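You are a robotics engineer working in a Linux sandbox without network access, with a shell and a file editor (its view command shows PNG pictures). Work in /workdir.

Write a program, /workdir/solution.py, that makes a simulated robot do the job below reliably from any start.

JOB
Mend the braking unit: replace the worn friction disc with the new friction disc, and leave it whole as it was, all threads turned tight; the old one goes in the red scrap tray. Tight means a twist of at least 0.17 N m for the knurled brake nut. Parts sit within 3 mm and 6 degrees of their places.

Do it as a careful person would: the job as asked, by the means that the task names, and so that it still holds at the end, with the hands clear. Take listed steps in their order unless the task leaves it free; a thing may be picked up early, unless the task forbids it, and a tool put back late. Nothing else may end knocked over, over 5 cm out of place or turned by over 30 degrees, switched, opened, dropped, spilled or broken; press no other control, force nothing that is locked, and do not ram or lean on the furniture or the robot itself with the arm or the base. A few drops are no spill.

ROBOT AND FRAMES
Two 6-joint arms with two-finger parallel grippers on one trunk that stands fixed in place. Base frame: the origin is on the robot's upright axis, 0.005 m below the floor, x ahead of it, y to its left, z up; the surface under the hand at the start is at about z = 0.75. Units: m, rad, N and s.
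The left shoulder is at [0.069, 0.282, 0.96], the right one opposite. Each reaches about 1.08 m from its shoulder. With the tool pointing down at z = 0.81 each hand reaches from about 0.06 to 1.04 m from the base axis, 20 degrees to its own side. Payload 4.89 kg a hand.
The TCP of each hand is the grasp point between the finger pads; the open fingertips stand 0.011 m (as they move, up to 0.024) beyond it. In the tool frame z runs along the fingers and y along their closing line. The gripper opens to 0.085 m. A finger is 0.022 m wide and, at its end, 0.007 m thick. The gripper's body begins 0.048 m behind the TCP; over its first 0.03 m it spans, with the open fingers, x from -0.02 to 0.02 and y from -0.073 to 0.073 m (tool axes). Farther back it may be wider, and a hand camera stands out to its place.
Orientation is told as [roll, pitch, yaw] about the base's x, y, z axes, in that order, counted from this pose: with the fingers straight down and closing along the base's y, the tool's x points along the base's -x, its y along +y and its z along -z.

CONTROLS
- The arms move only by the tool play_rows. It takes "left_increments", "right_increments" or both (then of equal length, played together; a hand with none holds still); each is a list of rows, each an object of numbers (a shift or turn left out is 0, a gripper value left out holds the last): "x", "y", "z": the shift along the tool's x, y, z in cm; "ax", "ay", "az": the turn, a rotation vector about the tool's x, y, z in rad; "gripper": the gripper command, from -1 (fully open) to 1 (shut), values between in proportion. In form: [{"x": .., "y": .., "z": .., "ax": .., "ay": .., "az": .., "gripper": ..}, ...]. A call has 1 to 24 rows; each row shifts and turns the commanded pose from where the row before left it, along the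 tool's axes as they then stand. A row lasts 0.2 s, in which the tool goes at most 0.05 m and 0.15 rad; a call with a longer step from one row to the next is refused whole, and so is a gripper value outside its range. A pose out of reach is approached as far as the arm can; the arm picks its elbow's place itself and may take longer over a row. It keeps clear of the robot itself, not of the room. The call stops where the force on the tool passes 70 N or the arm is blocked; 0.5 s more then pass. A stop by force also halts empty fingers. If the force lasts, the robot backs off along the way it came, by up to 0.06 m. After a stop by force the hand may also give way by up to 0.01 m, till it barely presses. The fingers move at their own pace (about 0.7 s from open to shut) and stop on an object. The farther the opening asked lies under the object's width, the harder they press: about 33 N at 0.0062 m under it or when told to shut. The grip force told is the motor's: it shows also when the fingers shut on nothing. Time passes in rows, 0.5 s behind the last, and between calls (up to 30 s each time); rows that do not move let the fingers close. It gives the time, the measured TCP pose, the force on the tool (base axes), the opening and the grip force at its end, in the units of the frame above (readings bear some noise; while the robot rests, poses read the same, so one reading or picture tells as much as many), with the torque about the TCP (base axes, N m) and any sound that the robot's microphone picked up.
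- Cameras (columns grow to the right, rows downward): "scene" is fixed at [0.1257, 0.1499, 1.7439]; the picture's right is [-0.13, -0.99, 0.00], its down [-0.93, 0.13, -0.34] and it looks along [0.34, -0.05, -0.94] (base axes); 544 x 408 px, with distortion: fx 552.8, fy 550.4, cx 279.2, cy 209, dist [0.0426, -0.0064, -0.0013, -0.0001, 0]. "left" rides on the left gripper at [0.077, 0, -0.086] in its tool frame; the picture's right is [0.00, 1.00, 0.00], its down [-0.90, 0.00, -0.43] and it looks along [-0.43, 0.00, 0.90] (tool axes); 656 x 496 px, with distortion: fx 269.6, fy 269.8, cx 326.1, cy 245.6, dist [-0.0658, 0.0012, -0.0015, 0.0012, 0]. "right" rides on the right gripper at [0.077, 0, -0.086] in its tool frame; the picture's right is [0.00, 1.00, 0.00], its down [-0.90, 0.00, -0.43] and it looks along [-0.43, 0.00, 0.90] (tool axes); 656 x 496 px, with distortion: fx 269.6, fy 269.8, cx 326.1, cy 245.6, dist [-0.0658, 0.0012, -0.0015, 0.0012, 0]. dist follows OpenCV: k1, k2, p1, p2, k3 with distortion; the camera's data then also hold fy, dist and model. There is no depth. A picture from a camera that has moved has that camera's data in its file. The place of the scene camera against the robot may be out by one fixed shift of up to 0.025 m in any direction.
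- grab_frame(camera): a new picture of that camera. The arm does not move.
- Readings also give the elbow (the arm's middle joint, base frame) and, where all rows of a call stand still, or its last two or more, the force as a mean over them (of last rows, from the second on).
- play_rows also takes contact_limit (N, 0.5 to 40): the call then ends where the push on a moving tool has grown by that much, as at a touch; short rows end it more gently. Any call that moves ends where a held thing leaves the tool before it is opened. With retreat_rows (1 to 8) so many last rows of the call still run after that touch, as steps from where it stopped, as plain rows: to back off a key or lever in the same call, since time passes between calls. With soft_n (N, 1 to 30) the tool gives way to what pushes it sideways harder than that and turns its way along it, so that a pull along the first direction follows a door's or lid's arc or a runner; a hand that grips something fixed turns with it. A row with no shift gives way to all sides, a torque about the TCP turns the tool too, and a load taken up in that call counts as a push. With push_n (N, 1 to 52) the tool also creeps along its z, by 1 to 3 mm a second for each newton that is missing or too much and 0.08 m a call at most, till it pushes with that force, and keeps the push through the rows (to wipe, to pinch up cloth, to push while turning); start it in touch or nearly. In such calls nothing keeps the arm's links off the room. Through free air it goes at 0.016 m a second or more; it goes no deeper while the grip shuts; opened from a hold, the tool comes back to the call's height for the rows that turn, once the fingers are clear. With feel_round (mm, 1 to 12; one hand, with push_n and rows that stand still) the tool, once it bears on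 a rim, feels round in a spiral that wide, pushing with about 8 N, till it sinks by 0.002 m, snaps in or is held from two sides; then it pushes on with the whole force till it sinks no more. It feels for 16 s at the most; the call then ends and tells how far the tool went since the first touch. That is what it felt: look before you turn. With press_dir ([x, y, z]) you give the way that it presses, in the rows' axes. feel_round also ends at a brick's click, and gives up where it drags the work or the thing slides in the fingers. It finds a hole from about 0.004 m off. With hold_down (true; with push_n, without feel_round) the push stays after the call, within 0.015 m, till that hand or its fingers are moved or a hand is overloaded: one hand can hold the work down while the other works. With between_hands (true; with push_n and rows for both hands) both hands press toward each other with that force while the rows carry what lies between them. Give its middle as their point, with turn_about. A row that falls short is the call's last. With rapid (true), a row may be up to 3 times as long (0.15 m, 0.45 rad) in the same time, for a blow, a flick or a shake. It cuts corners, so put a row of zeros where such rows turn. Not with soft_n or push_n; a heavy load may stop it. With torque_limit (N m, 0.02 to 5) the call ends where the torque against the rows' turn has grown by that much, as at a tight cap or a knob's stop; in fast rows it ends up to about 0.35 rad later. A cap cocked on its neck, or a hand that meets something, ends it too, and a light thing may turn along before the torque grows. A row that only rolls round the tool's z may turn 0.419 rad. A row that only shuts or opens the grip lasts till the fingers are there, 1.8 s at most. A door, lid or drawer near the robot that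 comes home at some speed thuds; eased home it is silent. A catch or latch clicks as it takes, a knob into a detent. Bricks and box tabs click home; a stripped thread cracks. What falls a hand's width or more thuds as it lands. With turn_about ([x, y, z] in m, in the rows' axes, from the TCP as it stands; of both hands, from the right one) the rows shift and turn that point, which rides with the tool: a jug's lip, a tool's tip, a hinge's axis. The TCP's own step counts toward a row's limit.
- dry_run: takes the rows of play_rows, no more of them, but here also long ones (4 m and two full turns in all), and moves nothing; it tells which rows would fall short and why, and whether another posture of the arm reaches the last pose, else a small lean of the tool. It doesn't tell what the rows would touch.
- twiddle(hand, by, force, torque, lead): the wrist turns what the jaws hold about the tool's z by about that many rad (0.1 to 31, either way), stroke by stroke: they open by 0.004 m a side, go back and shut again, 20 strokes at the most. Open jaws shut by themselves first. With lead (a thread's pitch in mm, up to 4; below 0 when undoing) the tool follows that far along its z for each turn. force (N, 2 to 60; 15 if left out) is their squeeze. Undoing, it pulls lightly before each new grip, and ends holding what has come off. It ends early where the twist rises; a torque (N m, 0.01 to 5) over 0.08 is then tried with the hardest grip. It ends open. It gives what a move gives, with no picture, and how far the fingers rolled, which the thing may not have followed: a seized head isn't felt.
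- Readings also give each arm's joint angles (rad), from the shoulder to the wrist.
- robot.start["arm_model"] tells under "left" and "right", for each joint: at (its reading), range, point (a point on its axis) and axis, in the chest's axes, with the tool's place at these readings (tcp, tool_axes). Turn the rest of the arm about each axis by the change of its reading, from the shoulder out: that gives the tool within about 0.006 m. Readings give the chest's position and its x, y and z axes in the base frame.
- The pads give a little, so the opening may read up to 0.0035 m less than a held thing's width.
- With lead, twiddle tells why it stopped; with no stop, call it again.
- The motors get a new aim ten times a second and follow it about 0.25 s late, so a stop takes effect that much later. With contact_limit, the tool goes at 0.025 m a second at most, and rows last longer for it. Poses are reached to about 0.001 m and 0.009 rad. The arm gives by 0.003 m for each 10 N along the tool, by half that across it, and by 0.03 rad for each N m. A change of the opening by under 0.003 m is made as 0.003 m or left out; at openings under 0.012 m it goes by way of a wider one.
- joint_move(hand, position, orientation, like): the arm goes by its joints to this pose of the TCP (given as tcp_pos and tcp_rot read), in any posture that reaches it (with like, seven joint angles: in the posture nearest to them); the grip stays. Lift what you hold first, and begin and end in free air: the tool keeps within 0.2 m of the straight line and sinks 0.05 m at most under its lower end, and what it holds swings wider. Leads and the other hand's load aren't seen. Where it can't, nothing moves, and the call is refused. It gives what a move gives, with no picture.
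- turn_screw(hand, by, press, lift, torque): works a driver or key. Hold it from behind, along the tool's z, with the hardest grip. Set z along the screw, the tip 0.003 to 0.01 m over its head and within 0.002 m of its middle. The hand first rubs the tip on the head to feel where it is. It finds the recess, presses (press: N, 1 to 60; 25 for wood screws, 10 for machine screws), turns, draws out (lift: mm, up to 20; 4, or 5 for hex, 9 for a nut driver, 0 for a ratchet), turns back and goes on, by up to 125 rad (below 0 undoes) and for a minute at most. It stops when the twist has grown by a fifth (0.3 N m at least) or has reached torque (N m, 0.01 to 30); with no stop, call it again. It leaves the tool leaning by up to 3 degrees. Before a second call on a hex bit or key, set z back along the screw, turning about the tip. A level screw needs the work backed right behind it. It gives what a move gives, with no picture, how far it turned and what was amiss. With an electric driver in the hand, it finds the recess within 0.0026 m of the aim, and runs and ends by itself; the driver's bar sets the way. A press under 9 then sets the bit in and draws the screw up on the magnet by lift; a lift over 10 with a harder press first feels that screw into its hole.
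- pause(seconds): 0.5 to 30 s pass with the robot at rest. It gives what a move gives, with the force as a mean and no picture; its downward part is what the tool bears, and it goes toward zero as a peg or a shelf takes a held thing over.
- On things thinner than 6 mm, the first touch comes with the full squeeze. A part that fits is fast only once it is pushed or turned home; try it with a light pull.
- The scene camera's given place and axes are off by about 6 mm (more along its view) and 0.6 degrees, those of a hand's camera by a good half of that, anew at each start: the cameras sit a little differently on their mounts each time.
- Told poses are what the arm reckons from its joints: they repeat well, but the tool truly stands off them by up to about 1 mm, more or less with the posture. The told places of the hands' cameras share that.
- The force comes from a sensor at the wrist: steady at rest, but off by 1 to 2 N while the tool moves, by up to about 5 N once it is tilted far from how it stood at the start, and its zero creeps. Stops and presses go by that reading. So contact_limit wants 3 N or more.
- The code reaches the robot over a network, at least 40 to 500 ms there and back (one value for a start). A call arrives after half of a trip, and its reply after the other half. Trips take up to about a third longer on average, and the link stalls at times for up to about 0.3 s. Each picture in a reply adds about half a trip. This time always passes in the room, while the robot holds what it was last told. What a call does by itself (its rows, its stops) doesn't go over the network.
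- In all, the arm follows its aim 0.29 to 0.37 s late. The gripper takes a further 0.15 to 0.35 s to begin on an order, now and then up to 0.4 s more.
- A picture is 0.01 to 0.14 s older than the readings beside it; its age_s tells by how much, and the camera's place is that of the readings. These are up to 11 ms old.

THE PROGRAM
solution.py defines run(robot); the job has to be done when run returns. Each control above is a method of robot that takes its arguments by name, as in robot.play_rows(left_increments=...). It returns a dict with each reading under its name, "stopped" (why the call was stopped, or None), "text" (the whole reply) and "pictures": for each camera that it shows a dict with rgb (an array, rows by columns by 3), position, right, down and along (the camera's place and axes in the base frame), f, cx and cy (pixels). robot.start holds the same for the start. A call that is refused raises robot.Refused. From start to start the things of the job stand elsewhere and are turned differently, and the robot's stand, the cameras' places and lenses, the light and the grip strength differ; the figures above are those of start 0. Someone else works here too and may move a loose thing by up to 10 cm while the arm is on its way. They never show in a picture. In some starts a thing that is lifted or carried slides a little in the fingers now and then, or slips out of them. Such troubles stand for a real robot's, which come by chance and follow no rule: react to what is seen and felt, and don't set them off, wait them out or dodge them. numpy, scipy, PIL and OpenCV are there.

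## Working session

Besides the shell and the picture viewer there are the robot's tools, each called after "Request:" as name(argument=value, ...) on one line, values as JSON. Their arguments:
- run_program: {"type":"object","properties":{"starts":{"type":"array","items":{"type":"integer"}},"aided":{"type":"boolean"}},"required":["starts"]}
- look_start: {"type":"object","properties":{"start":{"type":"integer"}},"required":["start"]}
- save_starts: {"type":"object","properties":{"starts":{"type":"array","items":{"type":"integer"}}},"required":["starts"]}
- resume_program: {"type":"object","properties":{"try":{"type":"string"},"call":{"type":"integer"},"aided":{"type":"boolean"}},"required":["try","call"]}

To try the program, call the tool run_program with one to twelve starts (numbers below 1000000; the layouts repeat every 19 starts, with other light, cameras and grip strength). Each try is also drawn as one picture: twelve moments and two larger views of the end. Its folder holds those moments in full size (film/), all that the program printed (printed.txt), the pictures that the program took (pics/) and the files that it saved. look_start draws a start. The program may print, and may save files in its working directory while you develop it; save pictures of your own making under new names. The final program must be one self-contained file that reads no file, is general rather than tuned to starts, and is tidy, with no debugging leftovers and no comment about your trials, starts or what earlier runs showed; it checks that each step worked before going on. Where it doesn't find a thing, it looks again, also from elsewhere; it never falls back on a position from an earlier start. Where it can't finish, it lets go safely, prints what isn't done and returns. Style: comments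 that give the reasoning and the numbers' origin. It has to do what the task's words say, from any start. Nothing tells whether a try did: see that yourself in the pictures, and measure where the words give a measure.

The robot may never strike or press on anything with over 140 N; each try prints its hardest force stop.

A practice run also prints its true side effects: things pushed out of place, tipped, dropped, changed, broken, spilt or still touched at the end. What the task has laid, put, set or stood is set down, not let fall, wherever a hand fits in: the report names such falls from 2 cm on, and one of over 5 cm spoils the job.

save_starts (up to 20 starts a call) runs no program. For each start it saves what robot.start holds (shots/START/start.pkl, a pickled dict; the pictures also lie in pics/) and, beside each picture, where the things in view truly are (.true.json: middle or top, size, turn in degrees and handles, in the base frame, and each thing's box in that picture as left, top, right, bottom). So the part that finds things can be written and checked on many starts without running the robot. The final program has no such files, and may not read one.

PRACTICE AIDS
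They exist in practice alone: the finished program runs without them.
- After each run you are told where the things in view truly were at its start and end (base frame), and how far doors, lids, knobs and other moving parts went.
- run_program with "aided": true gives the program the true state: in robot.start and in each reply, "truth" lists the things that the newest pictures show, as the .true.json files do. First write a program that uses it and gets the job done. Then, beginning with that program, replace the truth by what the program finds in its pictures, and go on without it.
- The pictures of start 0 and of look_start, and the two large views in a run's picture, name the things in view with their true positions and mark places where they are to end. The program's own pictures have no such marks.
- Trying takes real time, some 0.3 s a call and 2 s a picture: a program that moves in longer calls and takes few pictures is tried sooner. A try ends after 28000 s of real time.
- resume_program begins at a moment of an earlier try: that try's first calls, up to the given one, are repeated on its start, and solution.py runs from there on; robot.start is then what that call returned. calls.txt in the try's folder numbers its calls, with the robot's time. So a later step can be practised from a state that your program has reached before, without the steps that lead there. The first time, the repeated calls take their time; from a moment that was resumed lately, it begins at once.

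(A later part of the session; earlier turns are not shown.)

```bash
cd /workdir; cat dev/p3_arm.py dev/p4_find.py
```

```text
# ---------------------------------------------------------------------------------------- the arm
# A hand's frame is its TCP with the orientation as the robot tells it: with the fingers down its
# z points up, the jaws close along its y, and the camera sits on its -x side.

TO_TOOL = np.array([-1.0, 1.0, -1.0])
FINGER_HALF_WIDTH = 0.011
FULL_GAP = 0.085
SHUT = 0.006            # nothing but the cover's wall is held by less
WRIST_SWING = 2.8       # the last joint's stops are at 3.05 rad
MOST_LEAN = 0.92        # leaning farther toward the shoulder, the wrist's housing nears the table

Posture = namedtuple("Posture", "heading stretch wrist housing")


def fingertip(gap):
    """How far the tips stand beyond the TCP: 11 mm open, 24 mm shut, swinging on 57 mm links."""
    return 0.024 - 0.057 + np.sqrt(0.057 ** 2 - (gap / 2 - 0.0055) ** 2)


def thickness(above_tip):
    """A finger is 7 mm thick at its end; from 12 mm above that its linkage spreads outward."""
    return 0.007 + 0.8 * np.maximum(above_tip - 0.012, 0)


@cache
def hand_balls(gap):
    """Balls (x, y, z, radius) that stand for the fingers' edges, the knuckles, palm and camera."""
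    finger = np.array([(x * FINGER_HALF_WIDTH, gap / 2 + y, above - fingertip(gap), 0)
                       for above in np.arange(0, 0.037, 0.004) for y in (0, thickness(above))
                       for x in np.linspace(-1, 1, 7)] + [(0, 0.052, 0.055, 0.024)])
    return np.vstack([finger, finger * (1, -1, 1, 1), (0, 0, 0.11, 0.058), (-0.08, 0, 0.095, 0.032)])


def lowest_point(hand, gap):
    balls = hand_balls(gap)
    return np.min(apply(hand, balls[:, :3])[:, 2] - balls[:, 3])


class Mishap(Exception):
    """A step went wrong in a way that a fresh look and another go may put right."""


class Arm:
    """One arm: straight moves to poses, the jaws and the hand's camera."""

    def __init__(self, robot, side):
        self.robot, self.side = robot, side
        self.load = self.grip = None    # the part that the jaws carry, and its pose in the hand
        self.read(robot.start)
        self.aim = self.hand            # rows count from the commanded pose, so that is kept track of
        self.told_mount = relative(self.hand, View(robot.start["pictures"][side]).camera)
        self.correction = np.eye(4)

        model = robot.start["arm_model"][side]
        point, across = np.array(model["point"]), np.array(model["axis"][1])
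        self.base = point[0] + robot.start["chest position"]
        self.side_offset = (point[0] - point[6]) @ across
        self.wrist_link = abs((point[6] - point[5]) @ np.array(model["axis"][5]))
        self.hand_length = (point[5] - model["tcp"]) @ self.hand[:3, 2]
        links = np.cross(point[[3, 4]] - point[[1, 3]], across)
        self.span = np.linalg.norm(links, axis=1).sum() - 0.005     # keeps the elbow a little bent

    def read(self, reply):
        def reading(name):
            return reply[f"{self.side}_{name}"]
        self.hand = pose(reading("tcp_pos"), Rotation.from_euler("xyz", reading("tcp_rot")).as_rotvec())
        self.gap, self.wrist = reading("finger_gap"), reading("joint angles")[-1]
        self.push, self.twist, self.text = reading("ft_force")[2], reading("torque")[2], reply["text"]
        if self.load:
            self.load.frame = self.hand @ self.grip

    def posture(self, hand):
        """For a pose of the hand: the arm's heading, its stretch, the last joint's angle, and
        points along the housing that joins forearm and wrist."""
        wrist = apply(hand, (0, 0, self.hand_length)) - self.base
        heading = np.arctan2(wrist[1], wrist[0]) + np.arcsin(
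            np.clip(self.side_offset / np.hypot(*wrist[:2]), -1, 1))
        across = np.array([-np.sin(heading), np.cos(heading), 0])
        outward = np.cross(across, hand[:3, 2])
        outward /= np.linalg.norm(outward) + 1e-12
        fifth = wrist - self.wrist_link * outward
        fourth = fifth + self.side_offset * across
        return Posture(heading, np.linalg.norm(fourth), np.arctan2(-outward @ hand[:3, 1], outward @ hand[:3, 0]),
                       self.base + np.linspace(fifth, fourth + 0.05 * across, 4))

    def reaches(self, hand):
        """Whether the arm can take a pose.  It leans far only toward its shoulder, where the table
        is known to be free; at a stretch of 0.17 m its elbow is folded up."""
        heading, stretch, wrist, _ = self.posture(hand)
        ahead, aside, up = relative(upright((0, 0, 0), heading), hand)[:3, 2]
        return (0.17 < stretch < self.span and abs(wrist) < 3.0
                and up > np.cos(MOST_LEAN) and max(ahead, abs(aside)) < 0.38)

    def facing(self, position, wrist=0.0):
        """The hand at a position, fingers down, with the last joint at this angle."""
        return upright(position, self.posture(upright(position)).heading + wrist)

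    def within_reach(self, hand):
        """The pose itself, or the nearest one on the arm's heading that it reaches."""
        for _ in range(6):
            heading, stretch, *_ = self.posture(hand)
            lack = np.clip(stretch, 0.175, self.span) - stretch
            hand = pose((lack * np.cos(heading), lack * np.sin(heading), 0)) @ hand
        return hand

    def row_to(self, target):
        """The row that takes the aim to a pose, rounded as the robot does so as not to drift."""
        step = relative(self.aim, target)
        shift, turn = np.round(step[:3, 3], 4), np.round(turn_of(step), 3)
        self.aim = self.aim @ pose(shift, turn)
        values = np.r_[shift * TO_TOOL * 100, turn * TO_TOOL]
        return dict(zip(("x", "y", "z", "ax", "ay", "az"), values.tolist()))

    def lose_load(self):
        part, self.load = self.load, None
        part.lost = True
        raise Mishap(f"{part.name} has slipped out of the fingers")

    def play(self, rows, **options):
        """Play rows; True if they ended early at the touch or the twist that was asked for."""
        for first in range(0, len(rows), 24):
            reply = self.robot.play_rows(**{f"{self.side}_increments": rows[first:first + 24]}, **options)
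            before = self.gap
            self.read(reply)
            if reply["stopped"]:
                self.aim = self.hand
            if self.load and (self.gap < SHUT < before or "left the tool" in self.text):
                self.lose_load()
            if reply["stopped"]:
                if "asked" not in reply["stopped"]:
                    raise Mishap(reply["stopped"])
                return True
        return False

    def move(self, target, step=0.04, settle=False):
        """Go straight to a pose, easing in and out, turning the way the last joint allows."""
        start = self.aim
        before, after = self.posture(start), self.posture(target)
        swing = after.wrist - self.wrist + wrap(after.heading - before.heading)
        swing += wrap(yaw_of(target) - yaw_of(start) - swing)
        tilt, new_tilt = (-tipping(frame, 0) for frame in (start, target))
        shift = target[:3, 3] - start[:3, 3]
        need = max(np.linalg.norm(shift) / step, np.linalg.norm([swing, *(new_tilt - tilt)]) / 0.12)
        paces = np.ones(1) if need < 0.3 else np.r_[0.35, np.ones(int(need + 0.3)), 0.35]
        rows = [self.row_to(pose(start[:3, 3] + s * shift, tilt + s * (new_tilt - tilt))
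                            @ upright((0, 0, 0), yaw_of(start) + s * swing))
                for s in np.cumsum(paces) / paces.sum()]
        self.play(rows + [{"x": 0.0}] * (2 if settle else 0))
        # At rest in free air the hand is where it is told to be, give or take the joints' friction.
        error = relative(self.aim, self.hand)
        if settle and (np.linalg.norm(error[:3, 3]) > 0.0007 or np.linalg.norm(turn_of(error)) > 0.006):
            self.aim = self.hand

    def feel(self, shift, force, fine=0.003):
        """Shift the hand till it meets a force; True if it did.  The last stretch goes slowly."""
        start, length = self.aim, np.linalg.norm(shift)
        way, coarse = shift / length, max(length - fine, 0)
        marks = np.r_[np.linspace(0, coarse, int(np.ceil(coarse / 0.008)) + 1)[1:],
                      np.linspace(coarse, length, int(np.ceil((length - coarse) / 0.0015)) + 1)[1:]]
        touched = self.play([self.row_to(pose(way * s) @ start) for s in marks], contact_limit=force)
        if touched:
            self.aim = pose(way * ((self.hand[:3, 3] - start[:3, 3]) @ way)) @ start
        return touched

    def roll_rows(self, angle, rise=0.0, step=0.4):
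        """Rows that turn the hand about its own axis; counter-clockwise from above is positive."""
        start, count = self.aim, max(1, int(np.ceil(abs(angle) / step - 0.03)))
        return [self.row_to(start @ upright((0, 0, rise * s), angle * s))
                for s in np.arange(1, count + 1) / count]

    @staticmethod
    def jaw_rows(gap):
        return [{"gripper": float(np.clip(1 - 2 * gap / FULL_GAP, -1, 1))}]

    def jaws(self, gap):
        self.load = None
        if abs(self.gap - gap) > 0.003:
            self.play(self.jaw_rows(gap))

    def look(self):
        view = View(self.robot.grab_frame(camera=self.side)["pictures"][self.side])
        view.hand, view.gap = view.camera @ np.linalg.inv(self.told_mount), self.gap
        view.camera = view.camera @ self.correction
        if self.load:
            view.load = self.load.kind.shape, view.hand @ self.grip
        return view


# ---------------------------------------------------------------------------------------- finding

SURVEY_HEIGHT = 0.32    # the fingertips clear the leaflet, which stands 0.265 m high
LOOKING_GAP = 0.07      # the camera sees a whole part between the fingers


class Part:
    """A loose thing, its seat in the unit's frame, and where it was last seen or put."""

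    def __init__(self, name, kind, seat=None):
        self.name, self.kind, self.seat = name, kind, seat
        self.frame = None
        self.handled = self.lost = False


class Finder:
    """Keeps track of the unit and the parts, and takes the hand about without meeting them."""

    def __init__(self, robot):
        self.robot, self.arm = robot, Arm(robot, "left")
        self.table = 0.75           # as told, till the cover has been touched
        self.unit = None
        self.cover = Part("the cover", COVER, (0, 0, COVER_SEAT))
        self.plate = Part("the pressure plate", PLATE, (0, 0, PLATE_SEAT))
        self.worn = Part("the worn disc", WORN_DISC, (0, 0, DISC_SEAT))
        self.new = Part("the new disc", NEW_DISC, (0, 0, DISC_SEAT))
        self.nuts = [Part(f"nut {number}", NUT, (*stud, NUT_SEAT)) for number, stud in enumerate(STUDS, 1)]
        self.tray = Part("the scrap tray", TRAY)
        self.parts = [self.cover, self.plate, self.worn, self.new, self.tray, *self.nuts]
        self.fitted = {self.cover, self.plate, self.worn, *self.nuts}
        self.close_views = []       # of the part that was located last
        self.overviews = []         # of the table round the unit

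    def seat(self, part):
        return self.unit @ pose(part.seat)

    def others(self, part):
        return [other for other in self.parts if other is not part and other.frame is not None]

    def travel_height(self, hand=np.eye(4)):
        """The TCP's height at which a hand so turned, and its load, pass 15 mm over all parts."""
        arm, lowest = self.arm, lowest_point(hand, 0)
        tops = [part.kind.extent(part.frame)[1] for part in self.others(arm.load)]
        if arm.load:
            lowest = min(lowest, arm.load.kind.extent(hand @ arm.grip)[0])
        return max([self.table + NUT_SEAT + NUT.height, *tops]) + 0.015 + hand[2, 3] - lowest

    def at_height(self, hand, height):
        return self.arm.within_reach(raised(hand, height - hand[2, 3]))

    def travel(self, target):
        """Go up, across and down to a pose, and come to rest there."""
        arm = self.arm
        step = 0.03 if arm.load else 0.045
        if flat_distance(arm.aim, target) > 0.02 or np.linalg.norm(turn_of(relative(arm.aim, target))) > 0.4:
            ends = arm.aim, target
            height = max(max(end[2, 3], self.travel_height(end)) for end in ends)
            for end in ends:
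                if end[2, 3] < height - 0.002:
                    arm.move(self.at_height(end, height), step)
        arm.move(target, step, settle=True)

    def look_from(self, position, wrist=0.0):
        self.travel(self.arm.within_reach(self.arm.facing(position, wrist)))
        return self.arm.look()

    def gaps(self, points, part):
        """How far points lie from the table, the unit and all parts but this one."""
        return np.min([points[:, 2] - self.table, distances(points, UNIT_SOLIDS, self.unit),
                       *[other.kind.gaps(points, other.frame) for other in self.others(part)]], axis=0)

    def clearance(self, hand, gap, part):
        """The room round the hand and the wrist's housing, which is 0.13 m across."""
        balls, housing = hand_balls(gap), self.arm.posture(hand).housing
        gaps = self.gaps(np.vstack([apply(hand, balls[:, :3]), housing]), part)
        return float(np.min(gaps - np.r_[balls[:, 3], [0.065] * len(housing)]))

    # ---- the unit

    def find_cover(self):
        """Find the closed unit roughly: in the first pictures, else from other places."""
        def views():
            if self.cover.frame is None:
                yield from map(View, self.robot.start["pictures"].values())
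            else:
                yield self.look_from((*self.cover.frame[:2, 3], self.table + SURVEY_HEIGHT))
            for post in ((0.6, 0.1), (0.45, 0.5), (0.8, 0.35), (0.4, 0.05), (0.75, -0.1)):
                yield self.look_from((*post, self.table + SURVEY_HEIGHT))
                yield View(self.robot.grab_frame(camera="scene")["pictures"]["scene"])

        for view in views():
            for frame in self.covers_in(view, (0.6, 0.1), 0.6):
                return frame
        raise Mishap("the braking unit is not to be seen")

    def covers_in(self, view, centre, half):
        """The covers that stand level; those printed on the sloping leaflet do not."""
        zone = (*centre, self.table + COVER_SEAT), half, (0,)
        return [upright(frame[:3, 3], yaw_of(frame)) for frame in detect(COVER, [view], [zone])
                if tilt_of(frame) < 0.15]

    def calibrate(self):
        """Find the unit, the table's height and the true place of the hand's camera.

        The camera's told place is some 3 mm out.  Seen from all round the cover must stay put,
        which fixes all of that but the height; a touch on the cover's knob gives the height.
        """
        arm, cover, top = self.arm, self.cover, Shape(COVER_TOP, COVER.shape.solids)
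        arm.jaws(FULL_GAP)
        cover.frame = self.find_cover()
        view = self.look_from((*cover.frame[:2, 3], self.table + SURVEY_HEIGHT))
        for cover.frame in self.covers_in(view, cover.frame[:2, 3], 0.3):
            break
        else:
            raise Mishap("the unit is not where it seemed to be")
        knob = apply(cover.frame, COVER.height * UP)
        left = arm.facing(knob)[:3, 1]
        views = [self.look_from(knob + height * UP + aside * left, wrist) for height, aside, wrist in
                 ((0.12, 0.06, -1.9), (0.045, 0, -1.9), (0.045, 0, 0), (0.045, 0, 1.9), (0.12, -0.06, 1.9))]
        frame, nudge = fit_with_camera(top, cover.frame, views, [0.02, 0.02, 0.02, 0, 0, 0.2],
                                       [0.004] * 3 + [0.006] * 3, reaches=(16, 16, 12, 8, 5, 3, 2, 1.5, 1.5))
        for view in views:
            view.camera = view.camera @ nudge
        if min(match(top, frame, [view]) for view in views) < 0.7:
            raise Mishap("the pictures of the cover do not agree")
        arm.correction, cover.frame = arm.correction @ nudge, frame

        self.touch_knob()
        error = self.height_over_knob()
        arm.move(raised(arm.aim, 0.016))
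        arm.correction = relative(arm.told_mount, raised(arm.told_mount @ arm.correction, error))
        cover.frame = raised(frame, error)
        self.unit = raised(cover.frame, -COVER_SEAT)
        self.table = self.unit[2, 3]

    def height_over_knob(self):
        return self.arm.hand[2, 3] - fingertip(0) - self.cover.frame[2, 3] - COVER.height

    def touch_knob(self):
        """Set the shut fingertips on the cover's knob."""
        view = self.look_from(apply(self.cover.frame, (COVER.height + 0.04) * UP))
        if match(COVER.shape, self.cover.frame, [view], reach=3.0) < SEEN:
            raise Mishap("the unit has been moved")
        self.arm.jaws(0)
        if not self.arm.feel(-0.028 * UP, 4, fine=0.024) or abs(self.height_over_knob()) > 0.011:
            raise Mishap("the cover's knob was not felt where it was seen")

    def unit_kind(self):
        return unit_kind(self.worn in self.fitted or self.new in self.fitted, self.plate in self.fitted,
                         [number for number, nut in enumerate(self.nuts) if nut in self.fitted])

    def sight_unit(self, view):
        """Bring the unit's pose up to date from a picture; it is not bolted to the table."""
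        kind, height = (COVER, COVER_SEAT) if self.cover in self.fitted else (self.unit_kind(), 0)
        guess = raised(self.unit, height)
        frame = fit(kind.shape, guess, [view], [0.003, 0.003, 0, 0, 0, 0.02], reaches=(5, 3, 2, 1.5))
        if match(kind.shape, frame, [view]) < SEEN:
            found = detect(kind, [view], [(guess[:3, 3], 0.25, (0,))], yaw_of(guess), loose=False)
            if not found:
                return False
            frame = found[0]
        self.unit = raised(frame, -height)
        for part in self.fitted:
            part.frame = self.seat(part)
        return True

    def locate_unit(self):
        """Look at the unit from straight over it, and give that view."""
        self.arm.jaws(LOOKING_GAP)
        for rise, wrist in ((0, 0), (0, 0), (0.1, 0), (0, 0.8), (0.15, -0.8), (0, -0.8), (0, 0)):
            before = self.unit
            view = self.look_from((*before[:2, 3], self.travel_height() + rise), wrist)
            if self.sight_unit(view) and rise == 0 and flat_distance(before, self.unit) < 0.015:
                return view
        # A part that has slipped, or has not gone into its seat, may lie on the unit and hide it.
        if any(part.lost or flat_distance(part.frame, self.unit) < 0.1
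               for part in self.others(None) if part not in self.fitted):
            return view
        raise Mishap("the unit is not to be seen")

    def is_seated(self, part, view):
        """Whether a picture shows a part in its seat, by a good margin on 3 mm and 6 degrees."""
        seat, shape = self.seat(part), part.kind.shape
        frame = fit(shape, seat, [view], [0.003, 0.003, 0, 0, 0, 0.1], reaches=(5, 3, 2, 1.5))
        error = relative(seat, frame)
        return (match(shape, frame, [view]) > SEEN and np.linalg.norm(error[:3, 3]) < 0.0022
                and abs(yaw_of(error)) < np.radians(4.5))

    def nut_rise(self, nut, view):
        """How high over its seat a nut is seen on its stud, or None if it is not there."""
        frames = [raised(self.seat(nut), rise) for rise in np.arange(-0.001, 0.009, 0.0005)]
        frame = max(frames, key=lambda frame: match(NUT.shape, frame, [view], reach=1.5))
        frame = fit(NUT.shape, frame, [view], [0, 0, 0.002, 0, 0, 0], reaches=(2, 1.5))
        seen = match(NUT.shape, frame, [view], reach=2.0) > 0.7     # a bare stud has round outlines too
        return frame[2, 3] - self.seat(nut)[2, 3] if seen else None

    # ---- loose parts

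    def search(self, part, views, around, half):
        """The poses at which views show a part about a place, save where its twins stand.

        A part that has been handled may have fallen, to the table or on the unit, and tumbled.
        """
        zones = [((*around[:2, 3], self.table), half, (0,))]
        if part.handled:
            zones += [(self.unit[:3, 3], 0.11, np.arange(0.008, 0.11, 0.012))]
        twins = [other.frame for other in self.others(part) if other.kind is part.kind]
        yaw = 0.0 if part.frame is None else yaw_of(part.frame)
        return [frame for frame in detect(part.kind, views, zones, yaw, tumbled=part.handled)
                if part.kind.extent(frame)[0] > self.table - 0.006
                and all(np.linalg.norm(apply(frame - twin, part.kind.middle)) > 0.015 for twin in twins)]

    def survey(self, part):
        """Guesses at where a part is, from pairs of high pictures all round the unit.

        The search for the tray begins on the right hand's side, any other on the left hand's.
        """
        height = self.table + SURVEY_HEIGHT
        over_unit, side = self.arm.facing((*self.unit[:2, 3], height)), -1 if part is self.tray else 1
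        posts = [] if part.frame is None else [(*part.frame[:2, 3], height)]
        posts += [apply(over_unit, (ahead, side * aside, 0)) for ahead, aside in
                  ((0.03, 0.28), (0.03, -0.28), (-0.15, 0), (0.22, 0.2), (0.22, -0.2), (-0.1, 0.5), (-0.1, -0.5))]
        for post, wrist in product(posts, (0, 1.3)):
            centre = self.arm.within_reach(self.arm.facing(post))
            views = [self.look_from(apply(centre, (0, aside, 0)), wrist) for aside in (-0.06, 0.06)]
            yield from self.search(part, views, centre, 0.45)

    def inspect(self, part, guess):
        """Look for a part at and round a guess, from three sides; True if it was found.

        Turning the wrist swings the camera by 0.15 m, which gives heights to a millimetre.
        """
        for _ in range(3):
            over = *apply(guess, part.kind.middle)[:2], self.travel_height()
            side = np.copysign(1.5, self.arm.wrist)
            views = self.close_views = [self.look_from(over, wrist) for wrist in (side, 0, -side)]
            frame = refine(part.kind, guess, views, loose=True)
            seen = is_seen(part.kind, frame, views)
            # Unless it stands as it was left, some other pose may explain the pictures better.
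            if (not seen or max(tilt_of(guess), tilt_of(frame)) > 0.15
                    or np.linalg.norm(apply(frame - guess, part.kind.middle)) > 0.008):
                frame = next(iter(self.search(part, views, guess, 0.2)), frame if seen else None)
            if frame is None:
                return False
            part.frame = frame
            if flat_distance(frame, guess) < 0.04 and over[2] < self.travel_height() + 0.02:
                return True
            guess = frame
        return False

    def locate(self, part):
        """Find a loose part: where it was last, else round there, else all about the unit."""
        self.arm.jaws(LOOKING_GAP)
        guesses = chain([] if part.frame is None else [part.frame], self.survey(part))
        if not any(self.inspect(part, guess) for guess in guesses):
            raise Mishap(f"{part.name} is not to be seen")
        part.lost = False
        if self.cover not in (part, *self.fitted):  # it is tall enough to be in the hand's way
            self.follow(self.cover, self.close_views)

    def follow(self, part, views):
        """Keep up with a part that stands on the table, should it have been moved by up to 0.1 m."""
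        if match(part.kind.shape, part.frame, views, reach=3.0) < SEEN:
            zone = (*part.frame[:2, 3], self.table), 0.25, (0,)
            found = detect(part.kind, views, [zone], yaw_of(part.frame), loose=False)
            part.frame = next((frame for frame in found if flat_distance(frame, part.frame) < 0.12), part.frame)

    # ---- room on the table

    def look_for_room(self, part):
        """Look over the table, from more places if need be, till a few spots are known for a part."""
        over_unit = self.arm.facing((*self.unit[:2, 3], self.table + SURVEY_HEIGHT))
        self.overviews = []
        for post in ((-0.06, 0), (-0.1, -0.15), (-0.1, 0.15), (-0.28, 0)):
            self.overviews.append(self.look_from(apply(over_unit, (*post, 0))))
            # A part that has to be turned over needs more choice, as the hand will lean far.
            if len(self.free_spots(part)) > (40 if tilt_of(part.frame) > 0.5 else 4):
                return

    def free_spots(self, part):
        """Places on bare table near the unit, in easy reach, with room for part and hand."""
        step = 0.004
        grid = level_grid(self.unit[:3, 3], self.table, 0.55, step)

        def away_from(place):
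            return np.linalg.norm(grid[..., :2] - place[:2], axis=2)

        def depth(region):
            return cv2.distanceTransform(np.uint8(region), cv2.DIST_L2, 5) * step

        from_unit = away_from(self.unit[:3, 3])
        known, in_sight = bare_table(self.overviews, grid, (from_unit > 0.1) & (from_unit < 0.17))
        known |= from_unit < 0.105
        # The table is convex, so it ends where the hull of its bare part does.
        patches = cv2.connectedComponents(np.uint8(known))[1]
        known = patches == patches[from_unit < 0.1][0]
        hull = cv2.convexHull(cv2.findNonZero(np.uint8(known)))
        inland = depth(cv2.fillConvexPoly(np.uint8(~in_sight), hull, 1))

        allowed = (from_unit > 0.165) & (np.abs(away_from(self.arm.base) - 0.61) < 0.27)
        cost = from_unit - 0.8 * np.minimum(inland, 0.4)    # round parts are best kept far from the edge
        if part is self.cover:      # the hand has to fit between it and the unit, should a part fall there
            cost -= 4 * np.minimum(from_unit, 0.22)
        for other in self.others(part):
            if other not in self.fitted:
                apart = away_from(apply(other.frame, other.kind.middle))
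                allowed &= apart > other.kind.radius + part.kind.radius + 0.04
                known |= apart < other.kind.radius + 0.02
                if self.cover in (part, other):     # the camera hangs low enough to meet the cover
                    cost -= 6 * np.minimum(apart, 0.14)
        room = depth(known & (from_unit < 0.54))
        allowed &= room > max(part.kind.radius + 0.025, 0.05)
        cost = np.where(allowed, cost - 3 * np.minimum(room, 0.11), np.inf)     # the camera stands out 0.11 m
        spots = []
        while np.isfinite(cost.min()):
            spots.append(grid[np.unravel_index(cost.argmin(), cost.shape)])
            cost[away_from(spots[-1]) < 0.03] = np.inf
        return spots
```

```bash
cd /workdir; cat dev/p5_handle.py
```

```text
# --------------------------------------------------------------------------------------- handling

OPENING = 0.014     # the open jaws pass a part by 7 mm a side
TURNS = np.radians(np.arange(0, 360, 15))

# Where a pad may bear on a part: from the pad's middle line, and from the fingertip.  The pad's
# corners serve a leaning hand, whose lowest edge has to stay off the part's shoulder.
PAD_PLACES = [(0, 0.01), (0, 0.007), (0, 0.0035),
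              *[(side * x, z) for x, z in ((0.0055, 0.0055), (0.004, 0.0025), (0.007, 0.003), (0.0085, 0.002))
                for side in (-1, 1)]]

Choice = namedtuple("Choice", "grasp width merit")     # the grasp is the hand's pose in the part's frame

# The plate's rim is too thin to stand on; let go at a tilt under 84 degrees, it settles on its foot.
PLATE_TIPS = 1.4


def leans(rest):
    """Angles between fingers and a part's axis at which it can be set down so tilted, the easiest first."""
    angles = sorted(np.linspace(0, np.pi, 49), key=lambda angle: abs(angle - rest))
    return [angle for angle in angles if abs(angle - rest) < MOST_LEAN]


def resting(kind, grip, rest):
    """The least leaning pose of the hand that rests its load on the origin, so tilted."""
    lean = pose(turn=tipping(grip, rest))
    return pose(-np.r_[apply(lean @ grip, kind.middle)[:2], kind.extent(lean @ grip)[0]]) @ lean


@cache
def grasps(kind, grip, lean, rest):
    """The hand's poses in a part's frame for a grip and a lean, each with its pad's depth.

    The fingers keep off the part's other faces and, when it is set down so tilted, off the table.
    """
    if grip.slope and not np.isclose(lean, LIES):   # end to end, a lean is the same as a turn
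        return []
    # A flat pad meets a hollow wall with its edges first, so that is tried with the jaws wider.
    fingers, found = hand_balls(grip.width + (0.01 if grip.offset else 0.005)), []
    for (x, z), side in product(PAD_PLACES, (-1, 1) if lean else (1,)):
        grasp = (pose((0, grip.offset, grip.height), (grip.slope, 0, 0)) @ pose(turn=(0, side * lean, 0))
                 @ pose((-x, 0, fingertip(grip.width) - z)))
        at_rest = resting(kind, np.linalg.inv(grasp), tilt_of(grasp) if rest is None else rest)
        if (np.min(kind.gaps(apply(grasp, fingers[:, :3]), np.eye(4)) - fingers[:, 3]) > 0.0018
                and tilt_of(at_rest) < MOST_LEAN and lowest_point(at_rest, grip.width) > 0.001):
            found.append((grasp, z - abs(x) / 2))
    return found


class Handler(Finder):
    """Takes parts up, sets them down and lowers them into their seats.

    A fallen part is righted a quarter turn at a time: a hand that leans by 45 degrees takes it,
    spins it by half a turn, and sets it down.
    """

    def __init__(self, robot):
        super().__init__(robot)
        self.blocked = []           # the last grasps that met something unseen

    def rests(self, part):
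        """The tilts at which to set a part down, the best first; None is just as it is held.

        Scrap may as well lie on its face.
        """
        return STANDS, {self.plate: PLATE_TIPS, self.worn: HEADSTAND}.get(part, LIES), None

    def was_blocked(self, hand):
        return any(flat_distance(hand, other) < 0.02 and abs(hand[:3, 1] @ other[:3, 1]) > 0.85
                   for other in self.blocked)

    def clutter_beside(self, part):
        """Gives a function of a grasp: the share of the fingertips that is over neither part nor table."""
        if part in self.fitted or not part.handled:
            return lambda choice: 0.0
        step, middle = 0.001, apply(part.frame, part.kind.middle)
        grid = level_grid(middle, self.table, 0.12, step)
        own = np.linalg.norm(grid[..., :2] - middle[:2], axis=2) < part.kind.radius + 0.004
        free = own | bare_table(self.close_views, grid, ~own)[0]

        def share(choice):
            balls = hand_balls(choice.width + OPENING)
            tips = apply(part.frame @ choice.grasp, balls[balls[:, 2] < balls[0, 2] + 0.01, :3])
            columns, rows = np.round((tips - grid[0, 0])[:, :2] / step).astype(int).T
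            return 1 - free[rows, columns].mean()
        return share

    def clear_of(self, hand, top):
        """A hand's pose drawn back along its fingers till they are 10 mm or more over this height."""
        return self.arm.within_reach(hand @ pose(max(top + 0.036 - hand[2, 3], 0.02) / hand[2, 2] * UP))

    def room_at(self, hand, gap, part, frame, lift=0.03):
        """The room for a hand at a part and on its way there; none where the arm falls short."""
        if hand[2, 2] < np.cos(MOST_LEAN) or not (self.arm.reaches(hand) and self.arm.reaches(raised(hand, lift))):
            return -np.inf
        return min(self.clearance(place, gap, part)
                   for place in (hand, self.clear_of(hand, part.kind.extent(frame)[1])))

    def grasp_choices(self, part, frames, lift, rests):
        """Lists of grasps that work with a part in all these poses, the least leaning first."""
        level = np.arctan2(frames[0][2, 1], frames[0][2, 0] + 1e-3)     # the jaws close level at this turn
        turns = [upright((0, 0, 0), level + turn) for turn in TURNS]
        for rest, grip in product(rests, part.kind.grips):
            for lean in leans(tilt_of(frames[0]) if rest is None else rest):
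                choices = []
                for (grasp, depth), turn in product(grasps(part.kind, grip, lean, rest), turns):
                    hands = [frame @ turn @ grasp for frame in frames]
                    room = min(self.room_at(hand, grip.width + OPENING, part, frame, lift)
                               for hand, frame in zip(hands, frames))
                    if room > 0.0015 and not self.was_blocked(hands[0]):
                        effort = max(abs(self.arm.posture(hand).wrist) + 3 * tilt_of(hand) for hand in hands)
                        merit = min(room, 0.01) + 1.5 * depth - 0.002 * effort
                        choices.append(Choice(turn @ grasp, grip.width, merit))
                if choices:
                    yield choices

    def plan_grasp(self, part, lift, goal=None):
        """The best grasp with which the arm can lift a part, and set it on a goal."""
        frames = [part.frame] if goal is None or tilt_of(part.frame) > 0.3 else [part.frame, goal]
        clutter, bests = self.clutter_beside(part), []
        for choices in self.grasp_choices(part, frames, max(lift, 0.03), self.rests(part)):
            bests.append(max(choices, key=lambda choice: choice.merit - 0.06 * clutter(choice)))
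            if clutter(bests[-1]) < 0.15:
                break
        if not bests:
            self.blocked = []
            raise Mishap(f"the fingers cannot get at {part.name}")
        return min(bests, key=lambda choice: round(clutter(choice), 1))

    def confirm(self, part, view):
        """Make sure, from just over it, that a part is still there; unless its neighbours hide it."""
        shape, middle = part.kind.shape, apply(part.frame, part.kind.middle)
        if self.gaps(np.linspace(view.camera[:3, 3], middle, 20)[:16], part).min() < 0.01:
            return
        frame = fit(shape, part.frame, [*self.close_views, view], [0.002, 0.002, 0.001, 0, 0, 0],
                    reaches=(5, 3, 2, 1.5))
        if match(shape, frame, [view], reach=2.5) < 0.45:
            raise Mishap(f"{part.name} has been moved")
        part.frame = frame

    def pick(self, part, lift, goal=None):
        """Take a part from where it was just seen, and lift it."""
        arm = self.arm
        grasp, width, _ = self.plan_grasp(part, lift, goal)
        arm.jaws(width + OPENING)
        self.travel(self.clear_of(part.frame @ grasp, part.kind.extent(part.frame)[1]))
        if part not in self.fitted:
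            self.confirm(part, arm.look())
        hand = part.frame @ grasp
        if arm.feel(hand[:3, 3] - arm.aim[:3, 3], 8) and arm.hand[2, 3] > hand[2, 3] + 0.003:
            self.blocked = [*self.blocked[-1:], hand]
            raise Mishap(f"the fingers met something beside {part.name}")

        arm.jaws(0)
        part.handled = True
        if abs(arm.gap - width) > 0.003:
            arm.jaws(width + OPENING)
            raise Mishap(f"the jaws missed {part.name}")
        # The jaws centre the part along their line; in the other ways it stays where it was.
        arm.load, arm.grip = part, pose(relative(arm.hand, hand)[:3, 3] * (1, 0, 1)) @ np.linalg.inv(grasp)
        self.fitted.discard(part)
        # The cover is a push fit; the unit's weight of some 40 N holds against that pull.
        if arm.feel(lift * UP, 36 if part is self.cover else 20):
            arm.jaws(width + OPENING)
            raise Mishap(f"{part.name} catches on something")

    def check_grip(self, view):
        """Measure how the load sits in the jaws; True if it has slid since it was last seen."""
        arm, shape = self.arm, self.arm.load.kind.shape
        spin = 0.03 if arm.load.kind.period else 0
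        pinched = apply(np.linalg.inv(arm.grip), (0.006 - fingertip(arm.gap)) * UP)
        fit_held = partial(fit, shape, views=[view], axes=view.hand[:3, :3], held=True)

        def merit(frame):   # a tilted rim fits two poses, but the pinched spot is still between the pads
            return match(shape, frame, [view], held=True) - 8 * abs(apply(relative(view.hand, frame), pinched)[0])

        firm = fit_held(view.hand @ arm.grip, freedom=[0.002, 0.001, 0, 0, 0, spin], reaches=(4, 3, 2, 1.5))
        # It may be anywhere down the pads, and may have swung about the jaws' line.  So much
        # freedom always fits a little better, and has to win by a margin.
        loose = max((fit_held(view.hand @ raised(arm.grip, -slide), freedom=[0.005, 0.0005, 0.003, 0.01, swing, spin])
                     for slide, swing in product(np.arange(0, 0.021, 0.004), (0.01, 0.2))), key=merit)
        slid = merit(loose) > merit(firm) + 0.18
        frame = loose if slid else firm
        if match(shape, frame, [view], held=True, reach=1.5) > SEEN:
            arm.grip = relative(view.hand, frame)
        elif arm.gap < SHUT:
            arm.lose_load()
        return slid

    def hand_for(self, frame):
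        """The hand's pose that gives its load this pose."""
        return frame @ np.linalg.inv(self.arm.grip)

    def let_go(self):
        arm, part = self.arm, self.arm.load
        arm.jaws(arm.gap + OPENING)
        arm.move(self.clear_of(arm.aim, part.kind.extent(part.frame)[1]), 0.02, settle=True)

    def placing(self, spots):
        """The hand's pose that sets its load down on the first of some spots that will do.

        The load is stood up if the grasp allows it.  Else it is laid with its top toward the
        shoulder, as far as that goes, and where the next grasp can take it further.
        """
        arm, part = self.arm, self.arm.load
        rests = self.rests(part)
        for (rest, next_rests), spot in product(((STANDS, ()), (rests[1], rests[:1]), (rests[1], rests[1:2]),
                                                 (None, rests[:2]), (None, ())), spots):
            at_rest = resting(part.kind, arm.grip, tilt_of(arm.grip) if rest is None else rest)
            hands = [hand for hand in (arm.facing(spot, yaw) @ at_rest for yaw in TURNS)
                     if self.room_at(hand, arm.gap + OPENING, part, hand @ arm.grip) > -0.001]
            if hands and rest not in (LIES, None):
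                return min(hands, key=lambda hand: abs(arm.posture(hand).wrist))
            if hands:
                # A little off the arm's heading, as the last joint stops short of half a turn.
                hand = min(hands, key=lambda hand: (hand @ arm.grip)[:3, 2] @ arm.facing(spot, 0.26)[:3, 0])
                if not next_rests or any(self.grasp_choices(part, [hand @ arm.grip], 0.03, next_rests)):
                    return hand
        raise Mishap(f"there is no room to set {part.name} down")

    def set_down(self, spots):
        """Lower the load on to one of some spots till it bears there, and let go."""
        arm = self.arm
        hand = self.placing(spots)
        self.travel(raised(hand, 0.03))
        if self.check_grip(arm.look()):
            hand = self.placing(spots)
            self.travel(raised(hand, 0.03))
        for force in (4, 6):        # a first stop in mid-air may be the force reading's noise
            touched = arm.feel((hand[2, 3] - 0.012 - arm.aim[2, 3]) * UP, force, fine=0.02)
            if arm.hand[2, 3] < hand[2, 3] + 0.003:
                break
        # A wide part that hangs askew touches early, with its rim.
        if not touched or arm.hand[2, 3] > hand[2, 3] + max(0.012, 0.45 * arm.load.kind.radius):
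            raise Mishap(f"the place for {arm.load.name} is not clear")
        self.let_go()

    def park(self):
        """Set the load down on a free spot; if none is known, look over the table for one."""
        if not self.overviews:
            self.look_for_room(self.arm.load)
        try:
            self.set_down(self.free_spots(self.arm.load))
        except Mishap:
            self.overviews = []
            raise

    def holds_squarely(self):
        """Whether the load is held by its top.  The wrist spins a nut, which has to lie on its axis."""
        arm, grip = self.arm, self.arm.load.kind.grips[0]
        lean, offset = (0.02, 0.0015) if arm.load.kind is NUT else (0.25, 0.01)
        return (tilt_of(arm.grip) < lean and abs(apply(arm.grip, grip.height * UP)[0]) < offset
                and abs(arm.gap - grip.width) < 0.003)

    def fetch(self, part, lift, goal=None):
        """Take up a loose part squarely by its top, standing it up or bringing it nearer first."""
        for _ in range(7):
            self.locate(part)
            if tilt_of(part.frame) > 0.5 or not self.arm.reaches(self.arm.facing(part.frame[:3, 3])):
                self.look_for_room(part)
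            self.pick(part, lift, goal)
            if self.holds_squarely():
                return
            self.park()
        raise Mishap(f"{part.name} cannot be gripped squarely")

    def lower_on(self, part, rest, clear, turn):
        """Lower the load over its seat, till its foot stands `rest` over that.

        `clear` is the height from which it is aimed, just over what it has to slip on to, and
        `turn` its turn against the seat.
        """
        arm = self.arm

        def target(height, nudge=0.0):
            return self.hand_for(raised(self.seat(part), height) @ upright((0, 0, 0), turn + nudge))

        # The pointed studs and shaft guide a part from 2 mm off, but hardly turn it.
        for nudge in (0, 0, 0.05, -0.05, 0.1, -0.1) if part is self.new else (0, 0, 0):
            self.travel(self.at_height(target(clear), self.travel_height(target(clear))))
            view = arm.look()
            if self.check_grip(view) and not (self.holds_squarely() and arm.reaches(target(clear))):
                raise Mishap(f"{part.name} has slid in the fingers")
            self.sight_unit(view)
            self.travel(target(clear, nudge))
            for force in (5, 9):
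                arm.feel((target(rest)[2, 3] - 0.004 - arm.aim[2, 3]) * UP, force, fine=0.03)
                excess = arm.hand[2, 3] - target(rest)[2, 3]
                if abs(excess) < 0.002:
                    return
                if excess < 0:
                    break
            arm.move(raised(arm.aim, clear - rest - excess), 0.01)
        raise Mishap(f"{part.name} does not go on")
```

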